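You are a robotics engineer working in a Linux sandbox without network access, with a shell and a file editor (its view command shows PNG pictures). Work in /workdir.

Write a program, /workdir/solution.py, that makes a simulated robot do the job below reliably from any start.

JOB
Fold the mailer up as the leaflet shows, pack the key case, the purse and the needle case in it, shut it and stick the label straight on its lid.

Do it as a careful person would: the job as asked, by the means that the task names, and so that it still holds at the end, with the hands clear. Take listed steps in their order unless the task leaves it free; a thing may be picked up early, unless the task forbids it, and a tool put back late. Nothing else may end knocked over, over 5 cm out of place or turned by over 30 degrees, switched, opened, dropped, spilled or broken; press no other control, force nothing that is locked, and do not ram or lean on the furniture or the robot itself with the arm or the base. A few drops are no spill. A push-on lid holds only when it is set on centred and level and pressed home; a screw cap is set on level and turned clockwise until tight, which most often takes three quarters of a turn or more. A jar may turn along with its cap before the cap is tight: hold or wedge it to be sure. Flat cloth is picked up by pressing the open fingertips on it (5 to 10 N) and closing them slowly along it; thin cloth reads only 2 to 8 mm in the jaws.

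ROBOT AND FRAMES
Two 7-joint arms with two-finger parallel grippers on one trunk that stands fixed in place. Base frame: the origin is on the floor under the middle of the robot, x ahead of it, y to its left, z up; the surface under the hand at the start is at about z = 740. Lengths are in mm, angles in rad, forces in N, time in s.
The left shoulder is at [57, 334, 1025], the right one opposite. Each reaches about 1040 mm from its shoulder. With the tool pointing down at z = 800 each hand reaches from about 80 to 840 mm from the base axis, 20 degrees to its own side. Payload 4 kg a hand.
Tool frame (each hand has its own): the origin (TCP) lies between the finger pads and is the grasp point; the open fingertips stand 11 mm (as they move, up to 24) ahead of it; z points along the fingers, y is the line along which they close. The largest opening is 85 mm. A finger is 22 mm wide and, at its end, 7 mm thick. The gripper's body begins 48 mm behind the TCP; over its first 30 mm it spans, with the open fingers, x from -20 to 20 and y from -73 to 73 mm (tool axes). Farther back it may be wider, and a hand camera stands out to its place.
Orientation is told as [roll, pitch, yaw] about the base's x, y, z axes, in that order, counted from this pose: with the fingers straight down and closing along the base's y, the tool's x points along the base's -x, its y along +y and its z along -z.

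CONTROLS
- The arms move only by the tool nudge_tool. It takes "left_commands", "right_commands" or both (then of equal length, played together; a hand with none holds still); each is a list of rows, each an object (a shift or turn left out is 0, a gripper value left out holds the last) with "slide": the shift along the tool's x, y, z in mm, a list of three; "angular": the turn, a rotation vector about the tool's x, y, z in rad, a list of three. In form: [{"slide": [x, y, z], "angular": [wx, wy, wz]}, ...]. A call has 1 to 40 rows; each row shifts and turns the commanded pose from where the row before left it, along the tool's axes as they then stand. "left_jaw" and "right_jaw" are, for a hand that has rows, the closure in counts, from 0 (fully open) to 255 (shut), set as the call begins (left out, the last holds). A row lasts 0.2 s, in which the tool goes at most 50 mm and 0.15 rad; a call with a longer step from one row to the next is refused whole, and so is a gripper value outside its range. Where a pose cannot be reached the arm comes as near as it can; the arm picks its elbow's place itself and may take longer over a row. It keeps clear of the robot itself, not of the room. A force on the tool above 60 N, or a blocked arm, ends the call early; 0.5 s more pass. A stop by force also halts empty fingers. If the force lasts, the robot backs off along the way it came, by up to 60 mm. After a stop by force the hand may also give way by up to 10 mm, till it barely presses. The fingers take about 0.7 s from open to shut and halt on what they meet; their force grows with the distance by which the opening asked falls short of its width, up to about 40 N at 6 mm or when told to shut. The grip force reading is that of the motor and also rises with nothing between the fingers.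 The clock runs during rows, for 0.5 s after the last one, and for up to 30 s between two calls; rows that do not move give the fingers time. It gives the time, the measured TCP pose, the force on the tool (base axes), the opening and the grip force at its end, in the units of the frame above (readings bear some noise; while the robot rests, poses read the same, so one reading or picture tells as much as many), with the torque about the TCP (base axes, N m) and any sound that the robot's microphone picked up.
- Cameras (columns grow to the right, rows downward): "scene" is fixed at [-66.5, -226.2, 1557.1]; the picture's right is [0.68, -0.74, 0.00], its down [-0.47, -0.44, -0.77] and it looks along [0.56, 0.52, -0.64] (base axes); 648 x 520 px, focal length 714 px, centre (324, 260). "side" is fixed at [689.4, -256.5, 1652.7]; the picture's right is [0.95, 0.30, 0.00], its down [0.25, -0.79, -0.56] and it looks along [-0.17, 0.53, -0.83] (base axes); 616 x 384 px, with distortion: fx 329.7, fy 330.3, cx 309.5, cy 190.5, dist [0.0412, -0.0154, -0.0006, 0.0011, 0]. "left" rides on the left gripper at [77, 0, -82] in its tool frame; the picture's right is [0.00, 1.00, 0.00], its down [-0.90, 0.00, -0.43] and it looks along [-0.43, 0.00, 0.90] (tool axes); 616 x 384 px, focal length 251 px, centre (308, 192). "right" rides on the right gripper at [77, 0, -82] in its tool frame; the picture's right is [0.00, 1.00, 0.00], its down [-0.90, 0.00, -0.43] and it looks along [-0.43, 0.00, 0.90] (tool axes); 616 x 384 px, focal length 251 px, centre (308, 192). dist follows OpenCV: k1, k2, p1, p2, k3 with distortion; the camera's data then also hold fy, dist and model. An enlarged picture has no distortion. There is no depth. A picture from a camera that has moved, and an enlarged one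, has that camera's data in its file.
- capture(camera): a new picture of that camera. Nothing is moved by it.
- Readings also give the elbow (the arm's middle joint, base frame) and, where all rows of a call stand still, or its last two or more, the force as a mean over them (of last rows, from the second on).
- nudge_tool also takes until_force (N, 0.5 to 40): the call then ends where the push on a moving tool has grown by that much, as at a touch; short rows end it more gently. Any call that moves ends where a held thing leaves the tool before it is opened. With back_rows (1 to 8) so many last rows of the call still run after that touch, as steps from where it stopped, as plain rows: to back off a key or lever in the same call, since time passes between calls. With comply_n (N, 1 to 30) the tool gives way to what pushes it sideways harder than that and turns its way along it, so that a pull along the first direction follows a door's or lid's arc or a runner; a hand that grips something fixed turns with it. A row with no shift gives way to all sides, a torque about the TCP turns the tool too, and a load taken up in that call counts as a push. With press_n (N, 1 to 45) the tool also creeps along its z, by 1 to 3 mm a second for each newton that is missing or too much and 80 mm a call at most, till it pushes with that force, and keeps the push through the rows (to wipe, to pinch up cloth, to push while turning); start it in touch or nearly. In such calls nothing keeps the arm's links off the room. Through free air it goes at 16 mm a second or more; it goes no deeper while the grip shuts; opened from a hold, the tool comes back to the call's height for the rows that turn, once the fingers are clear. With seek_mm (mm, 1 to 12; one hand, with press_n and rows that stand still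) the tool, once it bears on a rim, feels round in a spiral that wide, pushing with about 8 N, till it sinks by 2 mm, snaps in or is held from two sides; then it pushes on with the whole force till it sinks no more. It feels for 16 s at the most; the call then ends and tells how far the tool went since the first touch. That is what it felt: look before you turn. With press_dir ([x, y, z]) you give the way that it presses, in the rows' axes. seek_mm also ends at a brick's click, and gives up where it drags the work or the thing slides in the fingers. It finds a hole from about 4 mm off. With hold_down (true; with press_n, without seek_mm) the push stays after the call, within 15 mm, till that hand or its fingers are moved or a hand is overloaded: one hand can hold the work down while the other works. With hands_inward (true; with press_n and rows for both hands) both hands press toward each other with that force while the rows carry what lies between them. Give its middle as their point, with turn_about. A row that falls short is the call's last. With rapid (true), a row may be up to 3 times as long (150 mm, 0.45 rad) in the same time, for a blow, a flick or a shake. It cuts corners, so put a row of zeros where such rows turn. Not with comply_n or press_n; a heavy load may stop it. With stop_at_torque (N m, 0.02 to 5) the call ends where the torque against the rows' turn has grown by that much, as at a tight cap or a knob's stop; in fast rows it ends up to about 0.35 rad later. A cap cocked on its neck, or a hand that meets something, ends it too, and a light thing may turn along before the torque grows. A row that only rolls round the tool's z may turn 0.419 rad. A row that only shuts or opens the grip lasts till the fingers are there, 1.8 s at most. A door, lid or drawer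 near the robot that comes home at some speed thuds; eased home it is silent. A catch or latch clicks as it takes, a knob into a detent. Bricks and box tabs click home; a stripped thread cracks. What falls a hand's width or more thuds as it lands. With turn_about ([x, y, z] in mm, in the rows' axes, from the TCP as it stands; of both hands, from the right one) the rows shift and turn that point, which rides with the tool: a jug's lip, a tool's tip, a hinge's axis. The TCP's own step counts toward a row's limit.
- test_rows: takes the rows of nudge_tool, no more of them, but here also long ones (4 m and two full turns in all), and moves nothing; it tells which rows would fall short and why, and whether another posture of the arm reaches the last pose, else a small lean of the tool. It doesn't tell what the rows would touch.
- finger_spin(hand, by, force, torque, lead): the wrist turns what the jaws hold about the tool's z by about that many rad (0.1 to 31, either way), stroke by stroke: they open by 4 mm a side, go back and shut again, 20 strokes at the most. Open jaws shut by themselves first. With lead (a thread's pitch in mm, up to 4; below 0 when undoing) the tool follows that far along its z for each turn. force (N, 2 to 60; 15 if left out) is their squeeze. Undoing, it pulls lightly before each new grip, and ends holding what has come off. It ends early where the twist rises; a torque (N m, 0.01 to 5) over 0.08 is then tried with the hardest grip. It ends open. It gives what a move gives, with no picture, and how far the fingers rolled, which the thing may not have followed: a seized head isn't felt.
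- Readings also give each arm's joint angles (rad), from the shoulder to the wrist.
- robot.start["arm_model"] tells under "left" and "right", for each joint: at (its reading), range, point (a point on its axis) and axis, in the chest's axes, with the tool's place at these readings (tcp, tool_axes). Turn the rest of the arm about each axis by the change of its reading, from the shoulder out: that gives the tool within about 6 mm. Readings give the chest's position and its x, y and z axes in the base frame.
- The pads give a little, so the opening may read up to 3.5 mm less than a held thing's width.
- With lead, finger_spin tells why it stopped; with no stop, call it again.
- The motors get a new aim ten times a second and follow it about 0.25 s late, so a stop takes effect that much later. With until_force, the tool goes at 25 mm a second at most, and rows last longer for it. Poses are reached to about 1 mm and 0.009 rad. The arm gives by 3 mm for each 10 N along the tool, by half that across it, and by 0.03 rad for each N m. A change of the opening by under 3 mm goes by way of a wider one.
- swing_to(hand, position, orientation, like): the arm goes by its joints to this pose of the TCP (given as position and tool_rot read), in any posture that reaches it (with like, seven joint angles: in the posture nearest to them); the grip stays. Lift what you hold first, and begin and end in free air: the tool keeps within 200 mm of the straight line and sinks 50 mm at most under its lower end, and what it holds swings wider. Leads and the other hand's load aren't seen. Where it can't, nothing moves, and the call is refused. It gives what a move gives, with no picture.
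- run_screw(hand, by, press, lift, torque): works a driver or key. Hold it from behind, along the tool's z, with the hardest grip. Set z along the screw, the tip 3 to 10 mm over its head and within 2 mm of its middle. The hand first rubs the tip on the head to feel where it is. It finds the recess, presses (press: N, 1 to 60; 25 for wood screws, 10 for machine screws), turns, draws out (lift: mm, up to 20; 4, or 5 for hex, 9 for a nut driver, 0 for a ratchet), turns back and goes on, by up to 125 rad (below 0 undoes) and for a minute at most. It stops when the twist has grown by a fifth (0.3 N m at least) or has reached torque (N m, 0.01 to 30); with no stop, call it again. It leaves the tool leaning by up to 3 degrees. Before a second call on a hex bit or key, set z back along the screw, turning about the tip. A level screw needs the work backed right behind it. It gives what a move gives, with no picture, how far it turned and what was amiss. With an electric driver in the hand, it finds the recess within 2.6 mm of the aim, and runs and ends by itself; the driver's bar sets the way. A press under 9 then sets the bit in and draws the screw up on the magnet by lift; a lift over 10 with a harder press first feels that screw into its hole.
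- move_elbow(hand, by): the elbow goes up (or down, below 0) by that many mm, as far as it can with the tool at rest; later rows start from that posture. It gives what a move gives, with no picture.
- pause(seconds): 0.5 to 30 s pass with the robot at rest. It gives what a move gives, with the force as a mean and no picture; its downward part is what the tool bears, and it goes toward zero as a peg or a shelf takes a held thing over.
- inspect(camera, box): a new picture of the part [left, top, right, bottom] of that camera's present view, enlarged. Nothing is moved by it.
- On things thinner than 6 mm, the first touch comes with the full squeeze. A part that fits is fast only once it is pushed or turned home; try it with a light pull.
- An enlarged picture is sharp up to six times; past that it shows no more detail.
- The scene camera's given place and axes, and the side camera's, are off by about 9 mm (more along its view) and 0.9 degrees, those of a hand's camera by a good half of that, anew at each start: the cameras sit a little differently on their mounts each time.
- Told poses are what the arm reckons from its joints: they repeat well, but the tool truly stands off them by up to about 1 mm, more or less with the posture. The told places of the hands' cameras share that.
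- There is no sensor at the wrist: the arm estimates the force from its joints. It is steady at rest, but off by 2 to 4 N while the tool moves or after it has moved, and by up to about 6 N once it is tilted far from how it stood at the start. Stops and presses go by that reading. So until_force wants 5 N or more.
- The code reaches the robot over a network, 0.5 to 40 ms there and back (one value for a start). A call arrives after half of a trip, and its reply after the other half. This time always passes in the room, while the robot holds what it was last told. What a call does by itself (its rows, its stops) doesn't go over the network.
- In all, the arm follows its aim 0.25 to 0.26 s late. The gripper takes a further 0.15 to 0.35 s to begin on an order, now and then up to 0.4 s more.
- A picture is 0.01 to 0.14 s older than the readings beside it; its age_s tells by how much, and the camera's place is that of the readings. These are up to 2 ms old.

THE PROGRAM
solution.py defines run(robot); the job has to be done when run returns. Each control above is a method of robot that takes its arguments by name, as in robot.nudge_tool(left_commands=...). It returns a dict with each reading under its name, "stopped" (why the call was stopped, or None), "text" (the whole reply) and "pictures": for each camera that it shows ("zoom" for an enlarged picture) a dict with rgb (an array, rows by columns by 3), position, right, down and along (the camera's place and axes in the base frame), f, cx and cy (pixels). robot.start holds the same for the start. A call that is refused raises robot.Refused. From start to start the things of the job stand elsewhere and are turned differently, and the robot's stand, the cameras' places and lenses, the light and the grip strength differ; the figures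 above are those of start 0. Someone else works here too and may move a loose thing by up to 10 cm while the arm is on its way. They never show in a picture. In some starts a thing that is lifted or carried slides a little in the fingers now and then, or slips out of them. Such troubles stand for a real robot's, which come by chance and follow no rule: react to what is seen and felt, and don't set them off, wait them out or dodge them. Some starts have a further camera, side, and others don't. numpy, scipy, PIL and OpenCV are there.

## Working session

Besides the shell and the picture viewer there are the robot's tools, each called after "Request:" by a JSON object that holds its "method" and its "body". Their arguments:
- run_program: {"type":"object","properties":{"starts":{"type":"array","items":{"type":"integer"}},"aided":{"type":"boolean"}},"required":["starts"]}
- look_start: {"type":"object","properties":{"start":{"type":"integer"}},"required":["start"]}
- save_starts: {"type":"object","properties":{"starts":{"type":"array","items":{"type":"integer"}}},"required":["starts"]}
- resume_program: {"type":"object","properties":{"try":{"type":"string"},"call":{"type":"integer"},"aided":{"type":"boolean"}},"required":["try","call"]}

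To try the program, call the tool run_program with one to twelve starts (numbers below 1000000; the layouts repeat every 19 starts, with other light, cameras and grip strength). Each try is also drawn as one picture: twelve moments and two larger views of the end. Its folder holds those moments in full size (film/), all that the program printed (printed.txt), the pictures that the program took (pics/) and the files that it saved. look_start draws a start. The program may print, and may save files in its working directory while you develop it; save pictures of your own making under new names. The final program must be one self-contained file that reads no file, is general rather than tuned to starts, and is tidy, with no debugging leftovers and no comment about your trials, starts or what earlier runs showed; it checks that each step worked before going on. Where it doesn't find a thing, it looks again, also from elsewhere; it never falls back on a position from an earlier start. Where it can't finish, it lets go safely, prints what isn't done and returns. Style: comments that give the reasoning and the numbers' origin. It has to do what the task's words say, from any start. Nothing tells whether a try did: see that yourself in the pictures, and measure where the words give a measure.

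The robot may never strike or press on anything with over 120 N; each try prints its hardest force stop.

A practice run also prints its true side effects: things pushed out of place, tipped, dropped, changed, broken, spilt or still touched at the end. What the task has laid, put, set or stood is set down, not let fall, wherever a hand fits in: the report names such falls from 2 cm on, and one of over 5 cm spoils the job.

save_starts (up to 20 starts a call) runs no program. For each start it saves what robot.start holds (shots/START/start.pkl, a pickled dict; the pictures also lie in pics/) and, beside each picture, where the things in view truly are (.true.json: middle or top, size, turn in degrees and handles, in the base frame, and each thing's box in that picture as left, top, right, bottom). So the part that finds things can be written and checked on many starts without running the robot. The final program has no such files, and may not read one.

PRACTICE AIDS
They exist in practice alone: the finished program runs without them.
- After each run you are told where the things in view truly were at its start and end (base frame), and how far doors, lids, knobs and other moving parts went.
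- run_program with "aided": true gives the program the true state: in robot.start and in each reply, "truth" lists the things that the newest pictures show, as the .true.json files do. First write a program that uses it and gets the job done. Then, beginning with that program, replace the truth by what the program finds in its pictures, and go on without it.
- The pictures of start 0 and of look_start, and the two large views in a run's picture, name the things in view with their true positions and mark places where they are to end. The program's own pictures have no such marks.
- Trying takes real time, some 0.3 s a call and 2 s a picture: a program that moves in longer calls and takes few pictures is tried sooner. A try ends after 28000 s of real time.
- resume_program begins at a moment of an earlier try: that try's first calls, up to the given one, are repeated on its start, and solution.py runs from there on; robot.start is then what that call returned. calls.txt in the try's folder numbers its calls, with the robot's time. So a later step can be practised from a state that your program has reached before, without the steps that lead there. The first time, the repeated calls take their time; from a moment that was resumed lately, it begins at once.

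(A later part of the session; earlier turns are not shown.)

```bash
cd /workdir && cat src/d_poses.py src/e_plan.py
```

```text
# ---------------------------------------------------------------------------- poses, in the mailer's frame

def on_panel(angles, name, u, v, face=-1):
    """A point of a panel's outer face (or its middle, with face 0), and the way into the box from it."""
    axes, shift = panel_frames(angles)[name]
    return axes @ vec(u, v, face * CARD / 2) + shift, axes[:, 2]


def above(pose, z):
    """The pose, raised if need be so that no corner of the fingertips is below z."""
    return raised(pose, max(0.0, z - pose[2] - (TIP_CORNERS @ axes_of(pose).T)[:, 2].min()))


def backed(pose, distance):
    return pose - np.r_[distance * axes_of(pose)[:, 2], 0, 0, 0]


def leaning(sideways, forward, spin=90):
    axes = turn([0, np.radians(sideways), 0]) @ turn([np.radians(forward), 0, 0]) @ axes_of(vec(0, 0, 0, 0, 0, spin))
    return pose_from(np.zeros(3), axes, spin)[3:]


def finger_at(point, opening, hold, toward):
    """The pose that has one open finger's tip at `point`: the one on the side `toward`."""
    axes = axes_of(np.r_[0, 0, 0, hold])
    side = np.sign(axes[:, 1] @ toward)
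    return np.r_[point - axes @ vec(0, side * opening / 2, -shortening(opening)), hold]


# Inside corners of the blank: before and behind each side wall, and beside the flap.
# A fingertip in each of two opposite ones holds it as in a cage, without squeezing it.
CAGES = [{hand: (s * 152.5, -63.5), OTHER[hand]: (-s * u, v)}
         for u, v in ((152.5, 63.5), (82.5, 249.6)) for s in (1, -1) for hand in HANDS]


def in_corner(corner, spin, play, z):
    half = np.abs(turn_z(spin)[:2, :2]) @ TIP_CORNERS[3, :2]
    return np.r_[corner + np.sign(corner) * (half + play), z, 0, 0, spin]


def round_side_crease(s, radius, angle):
    return vec(s * (98.2 + radius * cosd(angle)), 0, CARD / 2 + radius * sind(angle))


def hook_path(s, steps):
    """The lower finger of a hand that leans out 45 degrees, as a hook under a side strip."""
    return [finger_at(round_side_crease(s, *step), 70, leaning(s * 45, 0), (s, 0, 0)) for step in steps]


def roll_pose(s, curl, opening):
    """The inner finger bears on the inner wall, curled so far past upright; the outer one backs the outer wall."""
    lean = np.interp(curl, (45, 90, 120, 155), (50, 30, 15, 0))
    crease = vec(98.2 - 6.8 * sind(curl / 2), 70.6 + 6.8 * cosd(curl / 2)) + 1.5 * vec(cosd(curl), sind(curl))
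    u = 100.2 - opening * cosd(lean)
    z = crease[1] + (crease[0] - u) * cosd(curl) / sind(curl) if curl < 160 else 0
    return finger_at(vec(s * u, 0, max(z, 33)), opening, leaning(s * lean, np.interp(lean, (30, 50), (20, 8))), (-s, 0, 0))


def lid_angles(back, tilt, **more):
    """The creases with the lid tilted so far from upright toward the front."""
    return {'back': back, 'lid': 90 - back + tilt, **more}


def wing_pose(side, back, tilt, fold):
    """Pinching a wing over its upper edge, 42 mm from its crease, with the camera inward."""
    s, name = SIDE[side], side + ' wing'
    axes, shift = panel_frames(lid_angles(back, tilt, **{name: fold}))[name]
    x, z = axes @ vec(-s, 0, 0), axes @ vec(0, -1, 0)
    tip = axes @ vec(s * (87 + 42), 130.2 + 84, 0) + shift
    return pose_from(tip - TIP * z, np.stack([x, np.cross(z, x), z], 1), 90)


SPAN = 62      # the opening with which one finger bears on the flap and the other on the lid


def tuck_pose(back, tilt, fold):
    reach = np.interp(tilt + fold, (125, 162, 178), (48, 43, 31))
    point, _ = on_panel(lid_angles(back, tilt, flap=fold), 'flap', -15, 249.6 + reach)
    rise = (reach + CARD / 2 * np.tan(np.radians(fold / 2))) * sind(fold)
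    lean = max(0.0, np.degrees(np.arcsin(rise / SPAN)) + tilt - 90)
    point = point + vec(0, np.interp(tilt + fold, (80, 100), (6.5, 0)), 0)
    return finger_at(point, SPAN, (0, -lean, 180), (0, -1, 0))


def lid_pose(back, tilt, reach, lean):
    """The rear finger on the lid, so far from its crease."""
    return finger_at(on_panel(lid_angles(back, tilt), 'lid', -15, 130.2 + reach)[0], SPAN, (0, -lean, 180), (0, 1, 0))


PITCH = 20.0      # the hand comes down to the label at this angle, to pass over what stands before the feeder


def label_pose(roll, askew):
    """In the label's frame: its left front corner pinched, and bent up by `roll` a third of the way in.

    It only peels from the corner, so the 22 mm pads stay 6 mm inside the left third, also when they come askew.
    """
    axes = turn_z(askew) @ turn([np.radians(-2), 0, 0]) @ np.array([[-1., 0, 0], [0, 0, 1], [0, 1, 0]]).T
    tip = vec(-32.5 - 0.3 * max(askew, 0), -33, 0.8)
    return swung(pose_from(tip - TIP * axes[:, 2], axes, 180), vec(0, -15.3, 0.5), (-roll, 0, 0))


def astride(point, spin, lean):
    """The pose for taking an item, with the hand leaning along it, away from the camera's side."""
    return vec(*point[:2], TABLE + 2, -lean * cosd(spin), -lean * sind(spin), spin)


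def grips(item, lean):
    """The two ways round for the left hand to take an item, the easier first."""
    x, y, _ = SHOULDER['left'] - item.centre
    base = np.degrees(np.arctan2(y, x)) % 360
    # The last joint can't turn the camera past the arm's own base; the wrist is most at ease half stretched.
    spins = base - 180 + wrap(item.yaw + vec(0, 180) - base + 180)
    return sorted((astride(item.centre, spin, lean) for spin in spins),
                  key=lambda pose: (abs(stretch('left', pose) - 487) + 100 * strain('left', pose, raised(pose, 100))
                                    + 8 * max(0, abs(pose[5] - base + 180) - 140)))


# ---------------------------------------------------------------------------- planning

def filling(*outlines):
    """Points 8 mm apart that fill the outlines."""
    cells = stamp(outlines, 0, 480, 8)
    v, u = (np.array(np.nonzero(cells)) - len(cells) // 2) * 8.0
    return np.c_[u, v, 0 * u]


# What the hands sweep round the mailer while they fold it, worked out from the poses below and the
# gripper's shape: LOW is under 30 mm (the items' height), MID under 85 (the feeder's), HIGH under 130.
FLAT = filling(*BLANK, rectangle(-215, 215, -90, 90))      # with the fingers that steer it
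LOW = filling(*BLANK, rectangle(-255, 255, -120, 118), rectangle(0, 328, -24, 24), rectangle(-22, 22, 0, 352))
MID = filling(rectangle(-320, 298, -200, 120), [(130, 120), (275, 120), (235, 192), (130, 192)],
              rectangle(0, 382, -24, 24), rectangle(-70, 82, 0, 358))
HIGH = filling(rectangle(-360, 402, -60, 100), rectangle(0, 322, -210, 212), rectangle(-22, 22, 0, 422))
# The same for the left wall, and for the folded box with a finger on its right wall.
LEFT_WALL = filling(rectangle(-328, 0, -24, 24), rectangle(-255, 0, -70, 70), rectangle(-170, 105, -130, 110))
BOX = filling(rectangle(-105, 115, -68, 68))


CAGE_TIPS = np.array([[in_corner(cage[hand], 0, 2, 0)[:3] for hand in HANDS] for cage in CAGES])
# The left hand's poses that come nearest to its reach: at the front wall, the flap and the back wall.
FAR_AND_NEAR = [(-25, -143, 0, 0, 0, 90), (0, 337, 53, 0, -5, 90), (30, 176, 40, 0, 26, 90)]


def distances(cells):
    """For each cell of the map, the mm to the nearest of the given ones; below 0 inside them."""
    cells = np.uint8(cells)
    return CELL * (cv2.distanceTransform(1 - cells, cv2.DIST_L2, 5) - cv2.distanceTransform(cells, cv2.DIST_L2, 5))


def gap(field, place, points):
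    """The least value of a map under points given in a place's frame."""
    cells = np.int32((place.point(points)[:, :2] - GRID[0, 0]) / CELL + 0.5)
    return field[np.clip(cells[:, 1], 0, len(field) - 1), np.clip(cells[:, 0], 0, field.shape[1] - 1)].min()


def crowding(field, place, points, margin=15):
    """A cost that is 0 with the margin kept, and 1 with 8 mm of it lost."""
    return excess(margin, gap(field, place, points), 8)


def item_fields(items):
    return {name: distances(covered(item, [item_outline(name)])) for name, item in items.items()}


class Room:
    """Chooses places and paths on the table that keep clear of what has to stay where it is."""

    def __init__(self, blocked, edge, label):
        self.edge, self.blocked = edge, blocked
        self.feeder = distances(covered(label, [FEEDER, LABEL]))
        self.others = distances(blocked)
        self.solid = np.minimum(self.feeder, self.others)

    def places(self, items):
        """Where to fold the mailer, where to pack it and where to shut it.

        The ranges are those in which the arms reach every pose. The heights of the other things
        are not known, so the higher a hand passes over one, the less that counts.
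        """
        fields = item_fields(items).values()
        nearest = np.clip(self.edge + 55, 435, 470)      # the bottom has to lie on the table

        def cost(place):
            x, y, _ = place.centre
            return (((x - 455) / 18) ** 2 + ((y - 275) / 45) ** 2 + ((place.yaw + 92) / 8) ** 2
                    + strain('left', *map(place.out, FAR_AND_NEAR))
                    + 2 * crowding(self.solid, place, LOW) + crowding(self.feeder, place, MID, 8)
                    + 0.1 * crowding(self.others, place, MID, 8) + 0.04 * crowding(self.others, place, HIGH, 8)
                    + 0.7 * sum(gap(field, place, LOW) < 20 for field in fields))
        folding = min((Place(x, y, yaw) for x in np.arange(nearest, max(466, nearest + 1), 6)
                       for y in range(225, 351, 6) for yaw in range(-106, -89, 4)), key=cost)
        wing = wing_pose('right', 84, -6, 96)
        packing = min((Place(x, y, yaw) for x in range(480, 521, 5) for y in range(200, 291, 5) for yaw in (-102, -98, -94, -90)),
                      key=lambda place: (np.sum((place.centre[:2] - (510, 235)) ** 2) / 30 ** 2 + ((place.yaw + 93) / 8) ** 2
                                         + strain('right', place.out(wing)) + crowding(self.solid, place, LEFT_WALL)
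                                         + crowding(self.others, place, HIGH[HIGH[:, 0] < 0])))
        # To lower the lid the hands lean toward the robot, which the elbows allow only 600 mm out.
        shutting = min((Place(600, y, packing.yaw) for y in range(200, 321, 5)),
                       key=lambda place: ((place.centre[1] - 235) / 40) ** 2 + crowding(self.solid, place, BOX, 25))
        return folding, packing, shutting

    def cage_costs(self, place):
        """For each cage, how badly it suits there: the fingers have to be on the table and within reach,
        and the hands more beside than behind each other, or the arms would meet."""
        tips = place.point(CAGE_TIPS)
        between = tips[:, 0] - tips[:, 1]
        stretches = np.linalg.norm(tips + vec(0, 0, WRIST + 50) - [SHOULDER[hand] for hand in HANDS], axis=-1)
        return ((stretch_cost(stretches) + excess(self.edge + 15, tips[..., 0], 8)).sum(1)
                + excess(0.6, between[:, 1] / np.linalg.norm(between, axis=1), 0.05))

    def drag_path(self, start, goal, items):
        """Places for the blank from start to goal: the cheapest chain of steps to either side of the straight way."""
        fields = item_fields(items).values()
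        angle = wrap(goal.yaw - start.yaw)
        count = 2 + int(max(abs(angle) / 5, np.linalg.norm(goal.centre - start.centre) / 20))
        asides = np.array([(x, y) for x in range(-96, 97, 16) for y in range(-96, 97, 16)])
        swerve = np.sum((asides[:, None] - asides) ** 2, -1) / 30 ** 2

        def cost(place):
            return (crowding(self.solid, place, FLAT[::3], 20) + excess(max(self.edge + 55, 340), place.centre[0], 8)
                    + 0.2 * sum(gap(field, place, FLAT[::3]) < 20 for field in fields))
        middle = len(asides) // 2
        totals, paths = np.where(asides.any(1), np.inf, 0), [[]] * len(asides)
        before = self.cage_costs(start)[None]
        for part in np.arange(1, count + 1) / count:
            centre = start.centre + part * (goal.centre - start.centre)
            places = [Place(*centre[:2] + aside, start.yaw + part * angle) for aside in asides]
            cages = np.array([self.cage_costs(place) for place in places])      # one has to serve for a whole step
            onward = totals + swerve + np.maximum(cages[:, None], before).min(-1)
            paths = [paths[k] + [place] for k, place in zip(onward.argmin(1), places)]
            totals, before = onward.min(1) + [cost(place) for place in places], cages
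        return paths[middle]

    def swept(self, sweeps):
        """The map of distances from sweeps, (place, points) each."""
        swept = np.zeros(self.blocked.shape, bool)
        for place, points in sweeps:
            cells = np.int32((place.point(points)[:, :2] - GRID[0, 0]) / CELL + 0.5)
            swept[tuple(np.clip(cells[:, ::-1], 0, np.array(swept.shape) - 1).T)] = True
        return distances(swept)

    def spot_for(self, name, items, swept):
        """A near place for an item that is clear of the sweeps and from which it is easy to take."""
        body = filling(item_outline(name))
        others = np.min([field for other, field in item_fields(items).items() if other != name], 0)
        # Beside it the open fingers need 25 mm, and the hand above them 70 from anything tall.
        return min((Place(x, y, 90) for x in np.arange(max(self.edge + 60, 380), 720, 15) for y in range(500, 780, 15)),
                   key=lambda spot: (np.sum((spot.centre - items[name].centre) ** 2) / 150 ** 2
                                     + crowding(swept, spot, body, 35) + crowding(others, spot, body, 40)
                                     + crowding(self.solid, spot, body, 70)
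                                     + strain('left', *(raised(astride(spot.centre, 90, lean), 60) for lean in (0, 25)))))

    def label_heading(self, label, mailer):
        """The angle to the label's side from which the right hand has the most room to take it."""
        box = distances(covered(mailer, [rectangle(-100, 100, -65, 65)]))
        fingers, arm = filling(rectangle(-25, 25, -150, 0)), filling(rectangle(-45, 45, -280, -150))

        def cost(askew):
            hand = Place(*label.point((-32, -33, 0))[:2], label.yaw + askew)
            # It comes most easily 15 degrees from the right, and at the lid its wrist must stay within reach.
            wrist = np.hypot(*(Place(*mailer.point((-12, -33, 0))[:2], mailer.yaw + askew).point((0, -290, 0))[:2]
                                 - SHOULDER['right'][:2]))
            return (((hand.yaw + 75) / 40) ** 2 + ((askew + mailer.yaw + 75) / 25) ** 2 + max(0, wrist - 675)
                    + crowding(np.minimum(box, self.others), hand, fingers) + 0.1 * crowding(self.others, hand, arm))
        return min(range(-20, 41, 5), key=cost)
```

```bash
cd /workdir && sed -n 1,400p src/f_job.py
```

```text
# ---------------------------------------------------------------------------- the job

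HOLD_IN = {'left': (-42, -5, 3, -15, 0, 180), 'right': (42, -5, 3, 15, 0, 0)}
CAMERA_FRONT = {'left': 258.0, 'right': 270.0}
FLAP_VIEW = (-170, -20, 160, -30, 0, 180)
SURVEY = [{'left': (400, 600, 1110, 0, 0, 180), 'right': (400, 30, 1110, 0, 0, 180)},
          {'left': (560, 520, 1110, -25, 0, 0), 'right': (560, -20, 1110, -25, 0, 0)}]
SURVEY_MORE = [{'left': (540, 560, 1090, 0, 0, 90), 'right': (480, -60, 1090, 0, 0, 90)},
               {'left': (450, 660, 1090, 0, 0, 0), 'right': (480, -100, 1090, 0, 0, -80)}]


class Job:
    def __init__(self, robot):
        self.arms = Arms(robot)
        self.cameras = {hand: Camera() for hand in HANDS}
        self.mailer = self.label = self.room = self.packing = self.shutting = None
        self.items = {}
        self.holder = None      # the hand that pins the mailer down, its opening and its force
        self.carried = None     # the item in the left hand

    # ------------------------------------------------------------ moving and looking

    def go(self, hand, path, opening=None, **options):
        self.both({hand: path}, jaws=None if opening is None else {hand: opening}, **options)

    def both(self, paths, **options):
        arms, hand = self.arms, self.holder and self.holder[0]
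        was = hand and arms.pose(hand)
        stopped = arms.move({hand: [self.mailer.out(p) for p in path] for hand, path in paths.items()}, **options)
        ahead = arms.ahead
        if stopped and f'({hand} hand)' in stopped:
            # An overload ends the holding hand's push: it takes hold again and the other one goes on.
            self.pin(*self.holder)
            stopped = arms.move(ahead, **options)
        elif stopped and 'short by' in stopped:
            for free in set(HANDS) - {hand}:
                arms.lift_elbow(free)
            stopped = arms.move(ahead, **options)
        if stopped:
            raise Failed('a move was stopped: ' + stopped[:90])
        if hand:      # if the holding hand gives way, the mailer goes with it
            self.mailer.centre[:2] += (arms.pose(hand) - was)[:2]

    def where(self, hand):
        return self.mailer.into(self.arms.pose(hand))

    def view(self, hand):
        self.arms.lift_elbow(hand)
        self.arms.wait(0.5)      # a picture is older than the camera's told place, so the arm has to rest
        picture = self.arms.note(self.arms.robot.capture(camera=hand))['pictures'][hand]
        return View(picture, self.cameras[hand], self.arms.width(hand))

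    def views(self, hand):
        return [self.view(one) for one in (HANDS if hand == 'both' else [hand])]

    def look(self, hand, place=2.0, **creases):
        fit_shifted(self.mailer, self.views(hand), {'place': place, **creases})

    def measure(self, hand, name, low, high, place=0.5, **creases):
        return fit_crease(self.mailer, self.views(hand), name, low, high, {'place': place, **creases})

    def pin(self, hand, opening, newtons):
        self.arms.aim[hand] = self.arms.pose(hand)
        self.arms.press(hand, newtons, hold_down=True, jaws={hand: opening})
        self.holder = hand, opening, newtons

    def hold(self, hand, pose, opening=0, newtons=32, over=130):
        self.go(hand, [raised(vec(*pose), over), raised(vec(*pose), 5)], opening)
        self.pin(hand, opening, newtons)

    def let_go(self, way_out=None):
        """The holding hand leans away from the other one, so it leaves along its own axis."""
        hand, self.holder = self.holder[0], None
        self.arms.aim[hand] = self.arms.pose(hand)
        clear = raised(self.where(hand), 25)      # the arm's give under the push takes up most of this
        self.go(hand, [clear], speed=60, wait=1)
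        self.go(hand, way_out or [raised(backed(clear, 50), max(0, 135 - backed(clear, 50)[2]))])

    def park(self, hand, spin=None):
        """Takes a hand out to its own side, where it is free to turn."""
        here = self.mailer.into(self.arms.aim[hand])
        place = vec(SIDE[hand] * 240, -10, 170, SIDE[hand] * 10, 0, here[5])
        self.go(hand, [raised(here, max(0, 130 - here[2])), place], speed=240)
        self.arms.unflip(hand)
        self.go(hand, [np.r_[place[:5], here[5] if spin is None else spin]], speed=240)
        self.arms.lift_elbow(hand)

    # ------------------------------------------------------------ finding things and making room

    def survey(self):
        """Finds everything from above, and from the blank's outline how the cameras sit on the hands."""
        views = []
        for attempt in attempts('not everything was found on the table'):
            if attempt != 1:
                views = []
            for poses in SURVEY_MORE if attempt == 1 else SURVEY:
                self.arms.go({hand: [vec(*pose)] for hand, pose in poses.items()}, speed=240, jaws=dict(left=0, right=0))
                views += [self.view(hand) for hand in HANDS]
            self.mailer = find_blank(views)
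            if self.mailer is None:
                continue
            fit_mailer(self.mailer, views, {'place': 20}, list(self.cameras.values()))
            self.items = {name: find_item(name, views) for name in ITEMS}
            self.label = find_label(views)
            if self.label and all(self.items.values()):
                break
        self.room = Room(*obstacles(views, self.mailer, self.items, self.label), self.label)

    def make_room(self):
        """Drags the blank to where both arms reach all of it, and first moves items that lie in the way."""
        m = self.mailer
        goal, self.packing, self.shutting = self.room.places(self.items)
        for attempt in attempts('the blank could not be brought to a clear place', 12):
            self.find_blank_again()
            off = np.linalg.norm(m.centre - goal.centre), abs(wrap(m.yaw - goal.yaw))
            arrived = off[0] < 5 + attempt / 2 and off[1] < 2.5 + attempt / 6
            path = [] if arrived else self.room.drag_path(m, goal, self.items)
            swept = self.room.swept([(place, FLAT) for place in [m] * (not arrived) + path]
                                    + [(goal, LOW), (self.packing, LEFT_WALL)])
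            in_the_way = [name for name, item in self.items.items() if gap(swept, item, filling(item_outline(name))) < 10]
            if in_the_way:
                self.move_item(in_the_way[0], swept)
            elif arrived:
                return self.calibrate()
            else:
                self.drag(path)

    def calibrate(self):
        """Close views from two sides tell a camera's shift from its tilt, which views from high above can't."""
        views = []
        for spin in (0, 180):
            self.both({hand: [(SIDE[hand] * 125, 0, 95, 0, 0, spin)] for hand in HANDS}, jaws=dict(left=85, right=85))
            views += self.views('both')
        fit_mailer(self.mailer, views, {'place': 5}, list(self.cameras.values()))

    def find_blank_again(self):
        m = self.mailer
        for lean, back in ((-25, 0), (0, 60)):
            self.arms.go({'left': [vec(min(m.centre[0] + 90 + back, 620), m.centre[1], TABLE + 270, lean, 0, 0)],
                          'right': [vec(450, -60, TABLE + 270, 0, 0, 0)]}, speed=240, jaws={'left': 0})
            found = find_blank([self.view('left')])
            if found:
                m.centre, m.yaw = found.centre, found.yaw
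                return
        raise Failed('the blank was lost from sight')

    def drag(self, path):
        """Steers the blank with a fingertip in each of two inside corners, as far as one pair of them serves."""
        m, arms = self.mailer, self.arms
        costs = np.array([self.room.cage_costs(place) for place in [m] + path])
        costs = np.maximum(costs[:-1], costs[1:])
        served = np.cumprod(costs <= costs.min(1, keepdims=True) + 1, axis=0).sum(0)
        cage, path = CAGES[served.argmax()], path[:served.max()]
        spin = -90 * round((m.yaw + path[-1].yaw) / 180)      # the cameras point about forward

        # Play and the arms' give swallow the last 3 mm, measured at the fingers.
        before, last = ([m] + path)[-2:]
        more = 3 / max(3, np.linalg.norm(last.centre - before.centre) + 3 * abs(last.yaw - before.yaw))
        beyond = Place(*(last.centre + more * (last.centre - before.centre))[:2], last.yaw + more * (last.yaw - before.yaw))

        def on(places, play, z):
            return {hand: [place.out(in_corner(cage[hand], spin, play, z)) for place in places] for hand in HANDS}
        arms.go(on([m], 10, 100), speed=240, jaws=dict(left=0, right=0))
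        arms.go(on([m], 10, 12))
        # The tips rest on the table with about 3 N; held clear of it they would ride up on the 3 mm board.
        arms.go(on([m], 10, -1.5), speed=30, loaded=True)
        arms.go(on([m] + path + [beyond], 1.2, -1.5), speed=70, loaded=True)
        arms.go(on(path[-1:], 8, 2), speed=40, loaded=True)
        arms.go(on(path[-1:], 8, 100))
        m.centre, m.yaw = path[-1].centre.copy(), path[-1].yaw

    # ------------------------------------------------------------ items

    def search(self, name):
        """Looks for an item from high above, from one place after another."""
        x, y = self.items[name].centre[:2]
        for x, y in ((np.clip(x, 450, 640), np.clip(y, 300, 640)), (480, 620), (640, 560), (520, 330)):
            here = self.arms.aim['left']
            self.arms.go({'left': [raised(here, max(0, TABLE + 130 - here[2])), vec(x, y, TABLE + 300, -25, 0, 0)]},
                         jaws={'left': 85})
            found = find_item(name, [self.view('left')], GRID[GRID[:, 0, 1] > 0])
            if found:
                self.items[name] = found
                return
        raise Failed(f'the {name} was not found')

    def pick(self, name, leans):
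        """Takes an item with the hand at the first of the leans that is in reach; gives that lean, or None."""
        arms, width = self.arms, ITEMS[name][1]
        for _ in attempts(f'the {name} could not be picked up', 7):
            was = self.items[name]
            rise = 60 if np.hypot(*(arms.aim['left'][:2] - was.centre[:2])) < 120 else 110
            lean, grip = next(((lean, grip) for lean in leans for grip in grips(was, lean)
                               if arms.reaches('left', [raised(grip, rise), grip])), (None, None))
            if lean is None:
                return None
            # The last look is from just above it, in case it has been moved meanwhile.
            arms.go({'left': [raised(grip, rise), raised(grip, 60)]}, jaws={'left': 85})
            item = find_item(name, [self.view('left')], grid_round(was.centre, 130, 1.5))
            if item is None:
                self.search(name)
                continue
            self.items[name] = item
            if np.hypot(*(item.centre - was.centre)[:2]) > 15 or abs(wrap(item.yaw - was.yaw, 180)) > 15:
                continue
            grip = astride(item.centre, grip[5] + wrap(item.yaw - grip[5], 180), lean)
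            arms.go({'left': [raised(grip, 25)]}, jaws={'left': width + 20}, wait=1)
            if not arms.move({'left': [grip]}, speed=25, until_force=10):
                arms.go({'left': [grip]}, jaws={'left': width - 8}, wait=4)
                self.carried = name
                arms.go({'left': [raised(grip, 30)]}, speed=80)
                if self.still_holding():
                    return lean
            arms.go({'left': [raised(arms.aim['left'], 40)]}, speed=80, jaws={'left': width + 20})

    def still_holding(self):
        # The pads give by up to 3.5 mm; with nothing between them the jaws go on to 8 mm under the width.
        if self.carried and abs(self.arms.width('left') - ITEMS[self.carried][1]) > 5:
            self.carried = None
        return self.carried is not None

    def set_down(self, pose):
        """Lowers the item until it bears on something, at most to `pose`, and opens."""
        arms, width = self.arms, ITEMS[self.carried][1]
        arms.move({'left': [pose]}, speed=20, until_force=6)
        arms.go({'left': [arms.pose('left')]}, jaws={'left': width + 14}, wait=3)
        self.carried = None

    def move_item(self, name, swept):
        """Lays an item down clear of the sweeps, turned as it will lie in the box."""
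        arms, spot = self.arms, self.room.spot_for(name, self.items, swept)
        for _ in attempts(f'the {name} could not be moved out of the way'):
            lean = self.pick(name, (25, 0, -25))
            if lean is None:
                raise Failed(f'the {name} is out of reach')
            here, there = arms.aim['left'], astride(spot.centre, 90, lean)
            # It turns upright: a leaning hand would circle round the forearm's line and flip the wrist.
            arms.go({'left': [raised(astride(pose, pose[5], 0), 50) for pose in (here, there)] + [raised(there, 40)]}, speed=150)
            if self.still_holding():
                break
            self.search(name)
        arms.go({'left': [raised(there, 10)]}, speed=80)
        self.set_down(raised(there, -4))
        arms.go({'left': [raised(there, 60), raised(astride(there, 90, 0), 130)]})
        arms.unflip('left')
        self.items[name] = spot

    def pack(self, name, level):
        """Lays an item in the middle of the box, on what is there; the open hand fits nowhere else."""
        m, hold = self.mailer, leaning(0, 25)      # away from the upright lid
        over, inside = np.r_[0, -6, 120, hold], grid_round(m.centre, 90, 1.5)
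        for _ in attempts(f'the {name} could not be packed', 5):
            if self.pick(name, (25,)) is None:
                self.move_item(name, self.room.swept([(m, LEFT_WALL)]))
                continue
            self.go('left', [raised(self.where('left'), 20), np.r_[-230, -20, 60, hold], np.r_[-170, -10, 120, hold]])
            if self.still_holding():
                self.go('left', [over], speed=150)
                # It is the item, not the hand, that has to come down in the middle, should it have slid.
                held = find_item(name, self.views('left'), inside, over[2] - 2)
                slid = np.clip(m.local(held.centre)[1] - over[1], -15, 15) if held else 0
                if self.still_holding():
                    way_in = [np.r_[0, 2 - slid, 72, hold], np.r_[0, 6 - slid, level + 22, hold]]
                    self.go('left', way_in, speed=120)
                    self.set_down(m.out(np.r_[0, 6 - slid, 2, hold]))
                    self.go('left', [way_in[0], over], speed=150)
                self.go('left', [np.r_[0, -10, 130, hold]], 85, wait=2)
                views = self.views('left')
                fit_shifted(m, views, {'place': 2, 'back': 2})
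                self.go('left', [np.r_[-190, -10, 140, hold]])
                colour, _ = mosaic(views, lambda colours: is_item(name, colours), level + ITEMS[name][2], inside)
                if colour.sum() * 1.5 ** 2 > 0.3 * np.prod(ITEMS[name][:2]):
                    return
            self.search(name)

    def pack_all(self):
        self.park('left')
        self.go('left', [np.r_[-60, -20, 190, leaning(0, 20)]], 85)
        self.look('left', back=3, lid=2)
        self.go('left', [np.r_[-190, -10, 140, leaning(0, 25)]])
        level = 5.0
        for name, (_, _, height) in ITEMS.items():
            self.pack(name, level)
            level += height

    # ------------------------------------------------------------ folding

    def prise(self, hand, name, edge, inward, radius, hold, height=38):
        """Lifts a flat panel by friction: the fingers' side presses on its cut edge and rises round its crease."""
        m, arms = self.mailer, self.arms
        edge, inward = vec(*edge, 0), vec(*inward, 0)

        def at(z, bite):
            back = radius - np.sqrt(radius ** 2 - z ** 2)
            return touching(edge + (back + bite) * inward + vec(0, 0, z - 1), inward, hold, True)
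        for attempt in attempts(f'the {name} panel would not lift', 4):
            self.go(hand, [raised(at(0, -7), 15), raised(at(0, -7), 4), at(0, -7)], speed=60, wait=2, loaded=True)
            idle = arms.force(hand)
            bite = 7.0 + attempt      # the arm gives about 1 mm to the newton sideways
            self.go(hand, [at(0, bite)], speed=30, wait=2, loaded=True)
            for rise in (np.arange(1, 13), np.arange(14, height + 1, 2)):
                push = (idle - arms.force(hand)) @ m.way(inward)
                bite += np.clip((13 - push) * 0.6, -1, 4)
                self.go(hand, [at(z, bite) for z in rise], speed=30, loaded=True)
            self.go(hand, [at(height, -5), raised(at(0, -12), height + 15)], speed=60)
            if self.measure(hand, name, 0, 40, place=1.5) > 6:
                return

    def front_wall(self):
        hold, u = (0, 0, 90), -25

        def push(a):
            if a > 90:
                return touching(*on_panel({'front': a}, 'front', u, -61.4 - 57), hold)
            edge, _ = on_panel({'front': a}, 'front', u, -130.3)
            return touching(vec(u, edge[1] + 3, max(2, edge[2] - 20 + a / 12)), (0, 1, 0), hold)
        self.go('left', [(u - 60, -120, 200, *hold)], 0)
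        self.hold('right', (0, 28, 7, 40, 0, 90))
        self.go('left', [(u, -130, 130, *hold)])
        self.look('left', place=4)
        for attempt in attempts('the front wall would not stay up'):
            if self.mailer.angles['front'] < 45:
                self.prise('left', 'front', (u, -130.5), (0, 1), 69, hold)
            # A crease held for 8 s springs back to 0.65 of its fold beyond 12 degrees: 146 leaves 87.
            top = 146 + 4 * attempt
            self.go('left', [push(10) - vec(0, 14, 0, 0, 0, 0)])
            self.go('left', [push(a) for a in np.r_[np.arange(10, top - 3, 6), top]], speed=50, loaded=True)
            self.arms.wait(8)
            self.go('left', [push(a) for a in (120, 100, 85, 70, 60)], speed=100)
            self.go('left', [raised(self.where('left'), 100)])
            self.mailer.angles.update({'left front ear': -13, 'right front ear': -13})
            if self.measure('left', 'front', 0, 110, **{'left front ear': 6, 'right front ear': 6}) > 78:
                break
            self.go('left', [(u, -150, 100, *hold)])
        self.let_go()

    def raise_lid(self):
        """Pulls the back wall up by the flap: a push on the lid would bend the lid's crease instead."""
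        m, arms = self.mailer, self.arms

        def hooked(fold, lead):
            v = 249.6 + 62 * cosd(fold) + 1.5 * sind(fold) - lead - 42.5
            return vec(0, v, max(6, 62 * sind(fold) - 14) - 11, 0, 0, 180)

        def pull(a):
            return vec(0, 61.4 + 189 * cosd(a), 38 + 189 * sind(a), 0, -max(0, a - 90) / 2, 180)
        self.go('right', [(130, 60, 135, 25, -28, 90)])
        self.go('left', [(-40, -60, 130, 0, 0, 90), (-30, 200, 110, 0, 0, 90), (0, 290, 100, 0, -5, 90)], 0)
        self.hold('right', (0, 155, 7, 25, -28, 90), over=30)
        self.look('left', place=4)
        self.go('left', [(0, 325, 30, 0, -5, 90)])
        self.prise('left', 'flap', (0, 311.5), (0, -1), 62, (0, -5, 90))
        for _ in attempts('the flap was not caught'):
            self.go('left', [(0, 290, 70, 0, 0, 90), (0, 275, 70, 0, 0, 180)], 85)
            arms.lift_elbow('left')
            self.go('left', [raised(hooked(12, -8), 30), hooked(12, -8), hooked(12, 4)], speed=50, loaded=True)
            self.go('left', [hooked(fold, 4) for fold in range(12, 66, 5)], speed=25, loaded=True)
            self.go('left', [(0, 250, 38, 0, 0, 180)], 0, speed=45, wait=4, loaded=True)
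            if arms.width('left') > 1.2:      # the board reads 2.7 mm
                break
            self.go('left', [(0, 275, 90, 0, 0, 180), (0, 290, 90, 0, -5, 90)])
            if self.measure('left', 'flap', 0, 70, place=2) < 10:
                self.go('left', [(0, 325, 30, 0, -5, 90)], 0)
                self.prise('left', 'flap', (0, 311.5), (0, -1), 62, (0, -5, 90))
        self.let_go()
        self.park('right', 270)
        self.hold('right', (50, -20, 7, 45, -12, 270))
        self.go('left', [pull(a) for a in (*range(0, 101, 10), 108, 116)], speed=80, loaded=True)
        arms.wait(6)
        self.go('left', [pull(a) for a in (108, 100, 90, 80, 72)], speed=120, loaded=True)
        self.go('left', [pull(72)], 85, wait=3)
        self.go('left', [raised(pull(72), 40), (30, 255, 245, 0, -12, 90)])
        self.let_go()
        m.angles.update(lid=2, flap=10)
        if self.measure('left', 'back', 0, 90, place=2, lid=3, flap=5) < 40:
            raise Failed('the back wall did not come up')

    def back_wall(self):
        self.raise_lid()
        u = 30

        def push(a):
            return touching(*on_panel({'back': a}, 'back', u, 61.4 + 55), (0, np.interp(a, (80, 135), (28, 6)), 90))
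        self.park('right', 180)
        self.hold('right', (205, 10, -8, 25, 0, 180), 85)
        for attempt in attempts('the back wall would not stay up'):
            self.go('left', [(u, 275, 230, 0, -8, 90), (u, 275, 160, 0, -3, 90), (u, 275, 40, 0, 0, 90),
                             (u, 230, 35, 0, 12, 90), (u, 200, 35, 0, 20, 90)], 0)
            self.go('left', [(u, 170, 40, 0, 26, 90), (u, 140, 45, 0, 30, 90), push(75)], speed=80)
            self.go('left', [push(a) for a in (85, 95, 105, 115, 125, 133, 140, 147, 153 + 3 * attempt)], speed=50, loaded=True)
            self.arms.wait(8)
            self.go('left', [push(a) for a in (130, 115, 100, 85, 75)] + [(u, 160, 60, 0, 5, 90)], speed=100)
            self.go('left', [(u, 180, 230, 0, 0, 90)])
            if self.measure('left', 'back', 40, 110, place=2, lid=3, flap=5) > 75:
                break
        self.let_go()
        self.go('left', [(-220, 180, 240, 0, 0, 90)])
```

```bash
cd /workdir && sed -n 400,743p src/f_job.py
```

```text
    def ear(self, side, end):
        m, s, e, name = self.mailer, SIDE[side], END[end], f'{side} {end} ear'

        def push(fold):
            part = np.clip((fold - 30) / 70, 0, 1) if end == 'back' else 0
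            hold = (s * (48 - 15 * part), -10 - 10 * part if end == 'back' else 0, CAMERA_FRONT[side])
            return above(touching(*on_panel({end: m.angles[end], name: fold}, name, s * (95 + 44), e * (61.4 + 17)), hold), 9)
        for attempt in attempts(f'the {name} would not stay in'):
            top = 150 + 3 * attempt
            first = push(-13) + vec(0, e * 20, 0, 0, 0, 0)
            away = first + vec(s * 45, 0, 45, 0, 0, 0)
            self.go(side, [raised(away, 100), away, first], 0)
            self.go(side, [push(fold) for fold in np.r_[np.arange(-13, top, 12), top]], speed=60, loaded=True)
            self.arms.wait(7)
            self.go(side, [push(fold) for fold in (125, 105, 85, 65)] + [push(65) + vec(s * 70, 0, 50, 0, 0, 0)], speed=100)
            if end == 'front':      # from there the camera would see an ear that stands out only edge on
                self.go(side, [push(65) + vec(s * 70, -60, 65, 0, 0, 0)])
            # The camera sees the ear face on: enough to tell in from out, but not the degrees.
            if self.measure(side, name, -14, 120, place=1, **{end: 4}) > 45:
                break
        m.angles[name] = 87.0

    def ears(self):
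        for side in HANDS:
            if self.holder:
                self.let_go()
            self.park(side, CAMERA_FRONT[side])
            self.park(OTHER[side], HOLD_IN[OTHER[side]][5])
            self.hold(OTHER[side], HOLD_IN[OTHER[side]])
            for end in ('back', 'front'):
                self.ear(side, end)
        for end in END:
            self.true_wall(end)

    def true_wall(self, end):
        """Sets a wall upright, within the 8 degrees that its crease holds by friction; else its ears bar the side walls."""
        e = END[end]

        def push(a):
            return touching(*on_panel({end: a}, end, 76, e * (61.4 + 48)), (52, 22 if e > 0 else -6, CAMERA_FRONT['right']))
        away = push(62) + vec(70, 0, 30, 0, 0, 0)
        self.go('right', [away, push(62)])
        self.go('right', [push(80), push(89)], speed=40, loaded=True, wait=1)
        self.go('right', [push(62), away], speed=150)
        self.mailer.angles[end] = 87.0

    def side_wall(self, side):
        m, s = self.mailer, SIDE[side]
        outer, top, inner = (f'{side} {name}' for name in ('outer', 'top', 'inner'))
        self.park(side, 90)
        self.go(side, [(s * 230, 0, 100, 0, 0, 90)], 0)
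        self.look(side, place=3)
        for _ in attempts(f'the {side} wall would not come up'):
            self.go(side, [(s * 255, 0, 60, 0, 0, 90)], 0)
            self.prise(side, inner, (s * 242, 0), (-s, 0), 72, (0, 0, 90), 50)
            enter = hook_path(s, [(150, 1.8), (134, 2.2)])
            self.go(side, [raised(enter[0], 30), enter[0]], 70, speed=100)
            self.go(side, [enter[1]] + hook_path(s, [(130, 10), (128, 20), (126, 35)]), speed=50, loaded=True)
            self.go(side, hook_path(s, [(112, 45), (100, 58), (100, 70), (100, 80), (100, 89)]), speed=60, loaded=True, wait=10)
            self.go(side, hook_path(s, [(100, 75), (100, 60), (105, 40), (165, 33), (200, 20)]), speed=120)
            m.angles[inner] = 25.0
            if self.measure(side, outer, 0, 80, **{inner: 10}) > 20:
                break
        self.roll(side)
        self.lock(side)
        m.angles.update({outer: 90.0, top: 93.0, inner: 87.0, f'{side} front ear': 90.0, f'{side} back ear': 90.0})

    def roll(self, side):
        """Raises the strip again and curls the inner wall over the ears, between the fingers."""
        s = SIDE[side]

        def under(radius, angle, lean=50):
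            return finger_at(round_side_crease(s, radius, angle), 55, leaning(s * lean, 0), (-s, 0, 0))
        self.go(side, [under(155, min(self.mailer.angles[f'{side} outer'] - 6, 27), 45), under(110, 33)], 55)
        self.go(side, [under(105, a) for a in (45, 60, 75, 88)], speed=70, loaded=True)
        self.go(side, [roll_pose(s, curl, 55) for curl in (*range(45, 116, 10), 123, 130)], speed=40, spin_rate=25, loaded=True)
        for curl, opening in ((141, 42), (153, 30), (168, 18), (180, 12)):
            self.go(side, [roll_pose(s, curl, opening)], opening, speed=12, spin_rate=10, loaded=True, wait=1)

    def lock(self, side):
        """The palm presses the fold down while the fingers, lightly shut on the wall, steer its tabs into their slots."""
        arms, seat = self.arms, np.r_[SIDE[side] * 94, 5, 20, leaning(0, 30)]
        arms.heard.clear()
        for _ in attempts(f'the {side} wall did not lock', 4):
            self.go(side, [seat], 12, speed=30, spin_rate=15, loaded=True)
            arms.press(side, 6)
            self.go(side, [self.where(side)], 6.5, wait=4, loaded=True)      # about 12 N on the 9.8 mm wall
            arms.press(side, 45, wait=8)
            arms.press(side, 45, wait=4, jaws={side: 19})
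            if any('click' in sound for sound in arms.heard):
                break
            self.go(side, [raised(self.where(side), 30)], 14, speed=40)
        self.go(side, [raised(self.where(side), 14)], 24, speed=40)
        self.go(side, [raised(seat, 100)], speed=120)

    def slide(self):
        """The right hand takes the half-made box by its locked wall to where the left one has room to lean back."""
        m, grip = self.mailer, np.r_[95, 5, 45, leaning(0, 30)]
        self.go('right', [raised(grip, 75), grip], 24, speed=120)
        self.go('right', [grip], 6.5, wait=3)
        m.centre, m.yaw = self.packing.centre.copy(), self.packing.yaw
        self.go('right', [grip], speed=80)
        self.go('right', [grip], 24, wait=3)
        self.go('right', [raised(grip, 75)], speed=120)

    def side_walls(self):
        self.side_wall('right')
        self.let_go()
        self.park('left', 90)
        self.slide()
        self.park('right', HOLD_IN['right'][5])
        self.go('left', [(-200, 0, 170, -10, 0, 90)], 0)
        self.look('left', place=6)
        self.hold('right', HOLD_IN['right'])
        self.side_wall('left')
        self.let_go()
        self.park('right')

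    # ------------------------------------------------------------ shutting

    def wings(self):
        """Both hands turn the wings in and lower the lid by them till the side walls keep them there."""
        m, arms = self.mailer, self.arms
        for _ in attempts('a wing was not caught'):
            back = m.angles['back']
            tilt = back + m.angles['lid'] - 90
            grip = {hand: wing_pose(hand, back, tilt, m.angles[f'{hand} wing']) for hand in HANDS}
            beside = {hand: pose + vec(SIDE[hand] * 60, 0, 10, 0, 0, 0) for hand, pose in grip.items()}
            for hand in HANDS:
                self.park(hand, grip[hand][5])
            self.both({hand: [beside[hand], grip[hand]] for hand in HANDS}, jaws=dict(left=60, right=60))
            self.both({hand: [grip[hand]] for hand in HANDS}, jaws=dict(left=0, right=0), wait=4)
            if min(map(arms.width, HANDS)) > 1.2:
                break
            self.both({hand: [grip[hand]] for hand in HANDS}, jaws=dict(left=85, right=85), wait=3)
            self.both({hand: [beside[hand]] for hand in HANDS})
            self.park('right')
            self.park('left', FLAP_VIEW[5])
            self.go('left', [FLAP_VIEW], 85)
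            self.look('left', place=4, back=3, lid=6, **{'left wing': 15, 'right wing': 15})
        self.both({hand: [wing_pose(hand, back, tilt, fold) for fold in range(12, 97, 12)] for hand in HANDS}, loaded=True)
        slide = m.local(self.shutting.centre)
        self.both({hand: [wing_pose(hand, back, part * 50, 96) + np.r_[part * slide, 0, 0, 0]
                          for part in np.linspace(0.1, 1, 10)] for hand in HANDS}, loaded=True, speed=60, spin_rate=20)
        m.centre += m.way(slide)
        arms.wait(6)
        at = {hand: m.into(arms.aim[hand]) for hand in HANDS}
        self.both({hand: [p] for hand, p in at.items()}, jaws=dict(left=24, right=24), wait=3)
        self.both({hand: [backed(p, 21)] for hand, p in at.items()}, speed=100)
        self.both({hand: [backed(p, 21) + vec(SIDE[hand] * out, 0, up, 0, 0, 0) for out, up in ((110, 0), (170, 110))]
                   for hand, p in at.items()}, speed=150)
        self.park('left', FLAP_VIEW[5])
        self.park('right', 90)
        m.angles.update({'lid': 34.0, 'flap': 9.5, 'left wing': 87.0, 'right wing': 87.0})
        self.go('left', [FLAP_VIEW], 85)
        self.measure('left', 'lid', 10, 60, place=8, back=2)

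    def crease_flap(self):
        """A push on the straight flap would only shut the lid, so a finger on the right wall stops the wing.

        That finger comes from the front, under the flap's sweep, and pins the box with its tip's lower edge.
        """
        m = self.mailer
        stop = vec(92.5, -33, 82, 0, -68, 90)      # the wing meets it with the lid tilted by 38 degrees
        before = raised(backed(stop, 60), 15)

        def push(fold, tilt=38):
            """Near the stop, so that the box isn't turned. As the flap passes level, the tip's other edge takes over."""
            reach = np.interp(tilt + fold, (60, 85, 95, 125), (46, 51, 33, 43))
            return touching(*on_panel(lid_angles(m.angles['back'], tilt, flap=fold), 'flap', 30, 249.6 + reach), (-15, 0, 90))
        self.go('right', [(170, -120, 150, 5, -40, 90), before], 0)
        self.look('both', place=4, lid=3, flap=4)
        self.go('right', [raised(stop, 5)], speed=60)
        self.pin('right', 0, 29)
        for _ in attempts('the flap would not fold'):
            start = min(m.angles['flap'], 30)
            self.go('left', [(-160, -10, 270, -15, 0, 90), raised(push(start, 25), 45), raised(push(start, 25), 5)], 0)
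            self.go('left', [push(start, 33)] + [push(fold) for fold in np.linspace(start, 108, 11)], speed=50, loaded=True)
            self.arms.wait(8)
            self.go('left', [push(fold) for fold in (95, 80, 65, 50)] + [push(40, 28)], speed=70)
            self.go('left', [raised(push(40, 28), 45), (-160, -10, 240, -15, 0, 90), FLAP_VIEW], 85)
            m.angles['flap'] = 60.0
            if self.measure('both', 'flap', -20, 90, place=3, lid=5) > 48:
                break
            self.look('both', place=4, lid=3, flap=4)
        self.let_go([before, (170, -120, 150, 5, -40, 90)])

    def shut(self):
        m, arms = self.mailer, self.arms
        self.crease_flap()
        self.park('right', 0)
        self.go('right', [(135, 0, 125, 25, 0, 0)], 70)
        self.look('both', place=4, lid=3, flap=4)
        # Both fingertips bear on the wall's outer edge, 5 mm clear of the wing.
        self.hold('right', (103.5, 0, 65, 25, 0, 0), 70, newtons=20, over=40)
        self.look('left', back=1, lid=3)
        back = m.angles['back']
        legs = [(22, 60), (32, 60), (42, 62), (47, 70), (49, 80), (49, 90), (49, 100), (49, 108), (49, 115),
                (55, 115), (60, 114), (65, 112), (70, 108)]
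        self.go('left', [(-160, -20, 240, -10, 0, 180), (-15, -20, 240, 0, 0, 180), raised(tuck_pose(back, *legs[0]), 40)], SPAN)
        self.go('left', [tuck_pose(back, *leg) for leg in legs], speed=35, loaded=True)
        self.go('left', [lid_pose(back, *leg) for leg in ((75, 70, 6), (82, 78, 3), (88, 80, 0))], speed=25, loaded=True)
        arms.press('left', 10, wait=20)
        self.go('left', [raised(self.where('left'), 70), (-100, -20, 170, -10, 0, 180), FLAP_VIEW], 85)
        m.angles.update(lid=90.0, front=86.0, back=90.0, flap=88.0)
        if self.measure('left', 'lid', 30, 100, place=3) < 84:
            raise Failed('the lid did not stay shut')
        self.let_go()
        self.park('right')

    # ------------------------------------------------------------ the label

    def find_label_again(self):
        """The left hand looks down on the feeder from beside it, where it can stay while the right one comes near."""
        for attempt in attempts('the label was not found', 4):
            was = self.label
            self.arms.go({'left': [vec(min(was.centre[0], 730) - 10, was.centre[1] + 120, TABLE + 210 + 40 * attempt, -12, 12, 90)]},
                         jaws={'left': 85})
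            view = self.view('left')
            self.label = find_label([view], grid_round(was.centre, 220, 2.0)) or was
            if fit_label(self.label, [view]) > 0.6 and np.hypot(*(self.label.centre - was.centre)[:2]) < 30:
                return

    def peel(self):
        """Takes the label off its feeder; gives the angle between the hand and the label's side."""
        arms = self.arms
        for _ in attempts('the label would not come off'):
            arms.go({'right': [np.r_[440, -110, TABLE + 240, 0, 0, spin] for spin in (arms.aim['right'][5], 90)]})
            self.find_label_again()
            askew = self.room.label_heading(self.label, self.mailer)
            at = lambda roll, v=0, z=0: self.label.out(label_pose(roll, askew) + vec(0, v, z, 0, 0, 0))
            ready = raised(backed(at(PITCH), 70), 60)
            # With the elbow out the wrist stays bent sideways, so it can't flip as the hand tilts up and down.
            arms.elbow_out['right'] = 50 + (self.label.yaw + askew + 90) / 2
            for pose in (raised(ready, 30), ready):
                arms.lift_elbow('right')
                arms.go({'right': [pose]}, jaws={'right': 28})
            was, views = self.label.centre.copy(), self.views('both')
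            if fit_label(self.label, views[:1], loose=3) < 0.5 or np.hypot(*(self.label.centre - was)[:2]) > 8:
                continue
            fit_label(self.label, views, loose=3)
            arms.go({'left': [arms.aim['left'] + vec(0, 70, 90, 0, 0, 0)], 'right': [backed(at(PITCH), 35)]})
            arms.go({'right': [at(PITCH)]}, speed=40, wait=2)
            idle = arms.force('right')
            arms.go({'right': [at(PITCH)]}, jaws={'right': 0}, wait=5, loaded=True)
            # Bent up by 60 degrees, a corner peels at 5 to 10 N; the feeder shifts at 15 N and lifts at 20.
            arms.go({'right': [at(roll) for roll in np.linspace(PITCH, 60, 5)]}, speed=20, spin_rate=25, loaded=True)
            arms.go({'right': [at(60, -5, 9)]}, speed=8, loaded=True)
            arms.go({'right': [at(59, -10, 22)]}, speed=30, loaded=True, wait=1)
            if (idle - arms.force('right'))[2] > 10:
                arms.go({'right': [at(60), at(PITCH)]}, speed=20, spin_rate=25, loaded=True)
                arms.go({'right': [at(PITCH)]}, jaws={'right': 28}, wait=3)
                arms.go({'right': [backed(at(PITCH), 35), ready]}, speed=80)
                continue
            arms.go({'right': [at(55, -30, 70)]}, speed=60)
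            if fit_label(Place(*self.label.centre[:2], self.label.yaw, self.label.centre[2]), [self.view('left')], loose=1) < 0.5:
                return askew

    def held_label(self, expected):
        """Where the label hangs in the hand; it may have turned about the pinch."""
        view, pinch, fits = self.view('left'), vec(-32, -36, 0), []
        for angle in (0, -10, 10, -20, 20):
            place = Place(*expected.point(pinch - turn_z(angle) @ pinch)[:2], expected.yaw + angle, expected.centre[2])
            fits.append((fit_label(place, [view], slack=3, droop=24), place))
        share, place = max(fits, key=lambda fit: fit[0])
        if share < 0.5:
            raise Failed('the label is not in the hand')
        return place

    def stick(self, askew):
        m, arms = self.mailer, self.arms
        self.go('left', [(-120, 60, 230, 0, 0, 90)], 85)
        self.look('left')
        # The leaflet has the label a little right of the middle, clear of the print on the lid.
        spot = aim = Place(*m.point((20, 0, 0))[:2], m.yaw, TABLE + 72)

        def lay(roll, slope, up=0):
            return aim.out(label_pose(roll, askew) + vec(0, 61 * (1 - cosd(slope)), 61 * sind(slope) + up, 0, 0, 0))

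        def tap(u, v, up):
            return spot.out((u, v, up, 0, 0, 90))
        arms.elbow_out['right'] = 50
        arms.go({'right': [lay(15, 28, 70), lay(0, 28, 15)]}, speed=150, spin_rate=20)      # fast turns swing the elbow in
        self.go('left', [(15, 50, 185, 0, 0, 90)])
        x, y, z = spot.point((0, 5, 32))      # the middle of a label that droops from the hand as it should
        expected = Place(x, y, spot.yaw, z)
        held = self.held_label(expected)
        aim = Place(*expected.point(held.local(spot.centre))[:2], 2 * spot.yaw - held.yaw, spot.centre[2])
        arms.go({'right': [lay(0, 28, 15)]}, speed=50)
        arms.go({'right': [lay(*leg) for leg in ((0, 28), (0, 22), (8, 16), (16, 10), (24, 5), (30, 0))]},
                speed=15, spin_rate=15, loaded=True, wait=1)
        arms.go({'left': [tap(0, 28, 90), tap(0, 28, 4)]}, jaws={'left': 0})
        arms.press('left', 8, hold_down=True)
        arms.go({'right': [lay(36, 0, 2)]}, jaws={'right': 6}, wait=3, loaded=True)
        arms.go({'right': [backed(lay(36, 0, 2), 25)]}, speed=25)
        arms.go({'right': [backed(lay(36, 0, 2), 120) + vec(0, -150, 60, 0, 0, 0)]})
        arms.go({'left': [tap(0, 28, 20)]})
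        for u, v in ((0, 0), (-31, 31), (31, 31), (31, 0), (-31, 0), (0, -31), (-31, -31), (31, -31)):
            arms.go({'left': [tap(u, v, 12), tap(u, v, 1)]}, speed=100)
            arms.press('left', 10, wait=5)
            arms.go({'left': [tap(u, v, 12)]}, speed=100)
        self.go('left', [(-10, -50, 200, 0, -15, 90)], 85)
        view = self.view('left')
        fit_mailer(m, [view], {'place': 2})
        spot.centre[2] = TABLE + 71
        if fit_label(spot, [view], slack=1) < 0.6 or abs(wrap(spot.yaw - m.yaw)) > 5:
            raise Failed('the label does not lie straight on the lid')

    def label_lid(self):
        self.stick(self.peel())
        self.both({'left': [(-150, -50, 260, 0, 0, 90)]})

    # ------------------------------------------------------------ the whole

    def steps(self):
        return [('find the things', self.survey), ('make room', self.make_room),
                ('fold the front wall', self.front_wall), ('fold the back wall', self.back_wall),
                ('fold the ears', self.ears), ('fold and lock the side walls', self.side_walls),
                ('pack the three things', self.pack_all), ('turn the wings in', self.wings),
                ('shut the lid', self.shut), ('stick the label on', self.label_lid)]

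    def withdraw(self):
        """Sets down what is carried, opens both hands and lifts them clear."""
        arms = self.arms
        if self.carried:
            self.set_down(np.r_[arms.aim['left'][:2], TABLE, arms.aim['left'][3:]])
        for hand in HANDS:
            here = arms.aim[hand] = arms.pose(hand)
            arms.move({hand: [here]}, jaws={hand: max(arms.width(hand), 24)}, wait=3)
            arms.move({hand: [backed(here, 40), raised(backed(here, 40), max(0, TABLE + 200 - here[2]))]}, speed=80)


def run(robot):
    job = Job(robot)
    steps = job.steps()
    for number, (_, step) in enumerate(steps):
        try:
            step()
        except (Failed, robot.Refused) as reason:
            print(f'Stopped: {reason}. Not done: ' + '; '.join(name for name, _ in steps[number:]) + '.')
            job.withdraw()
            return
    print('The mailer is folded, packed, shut and labelled.')
```

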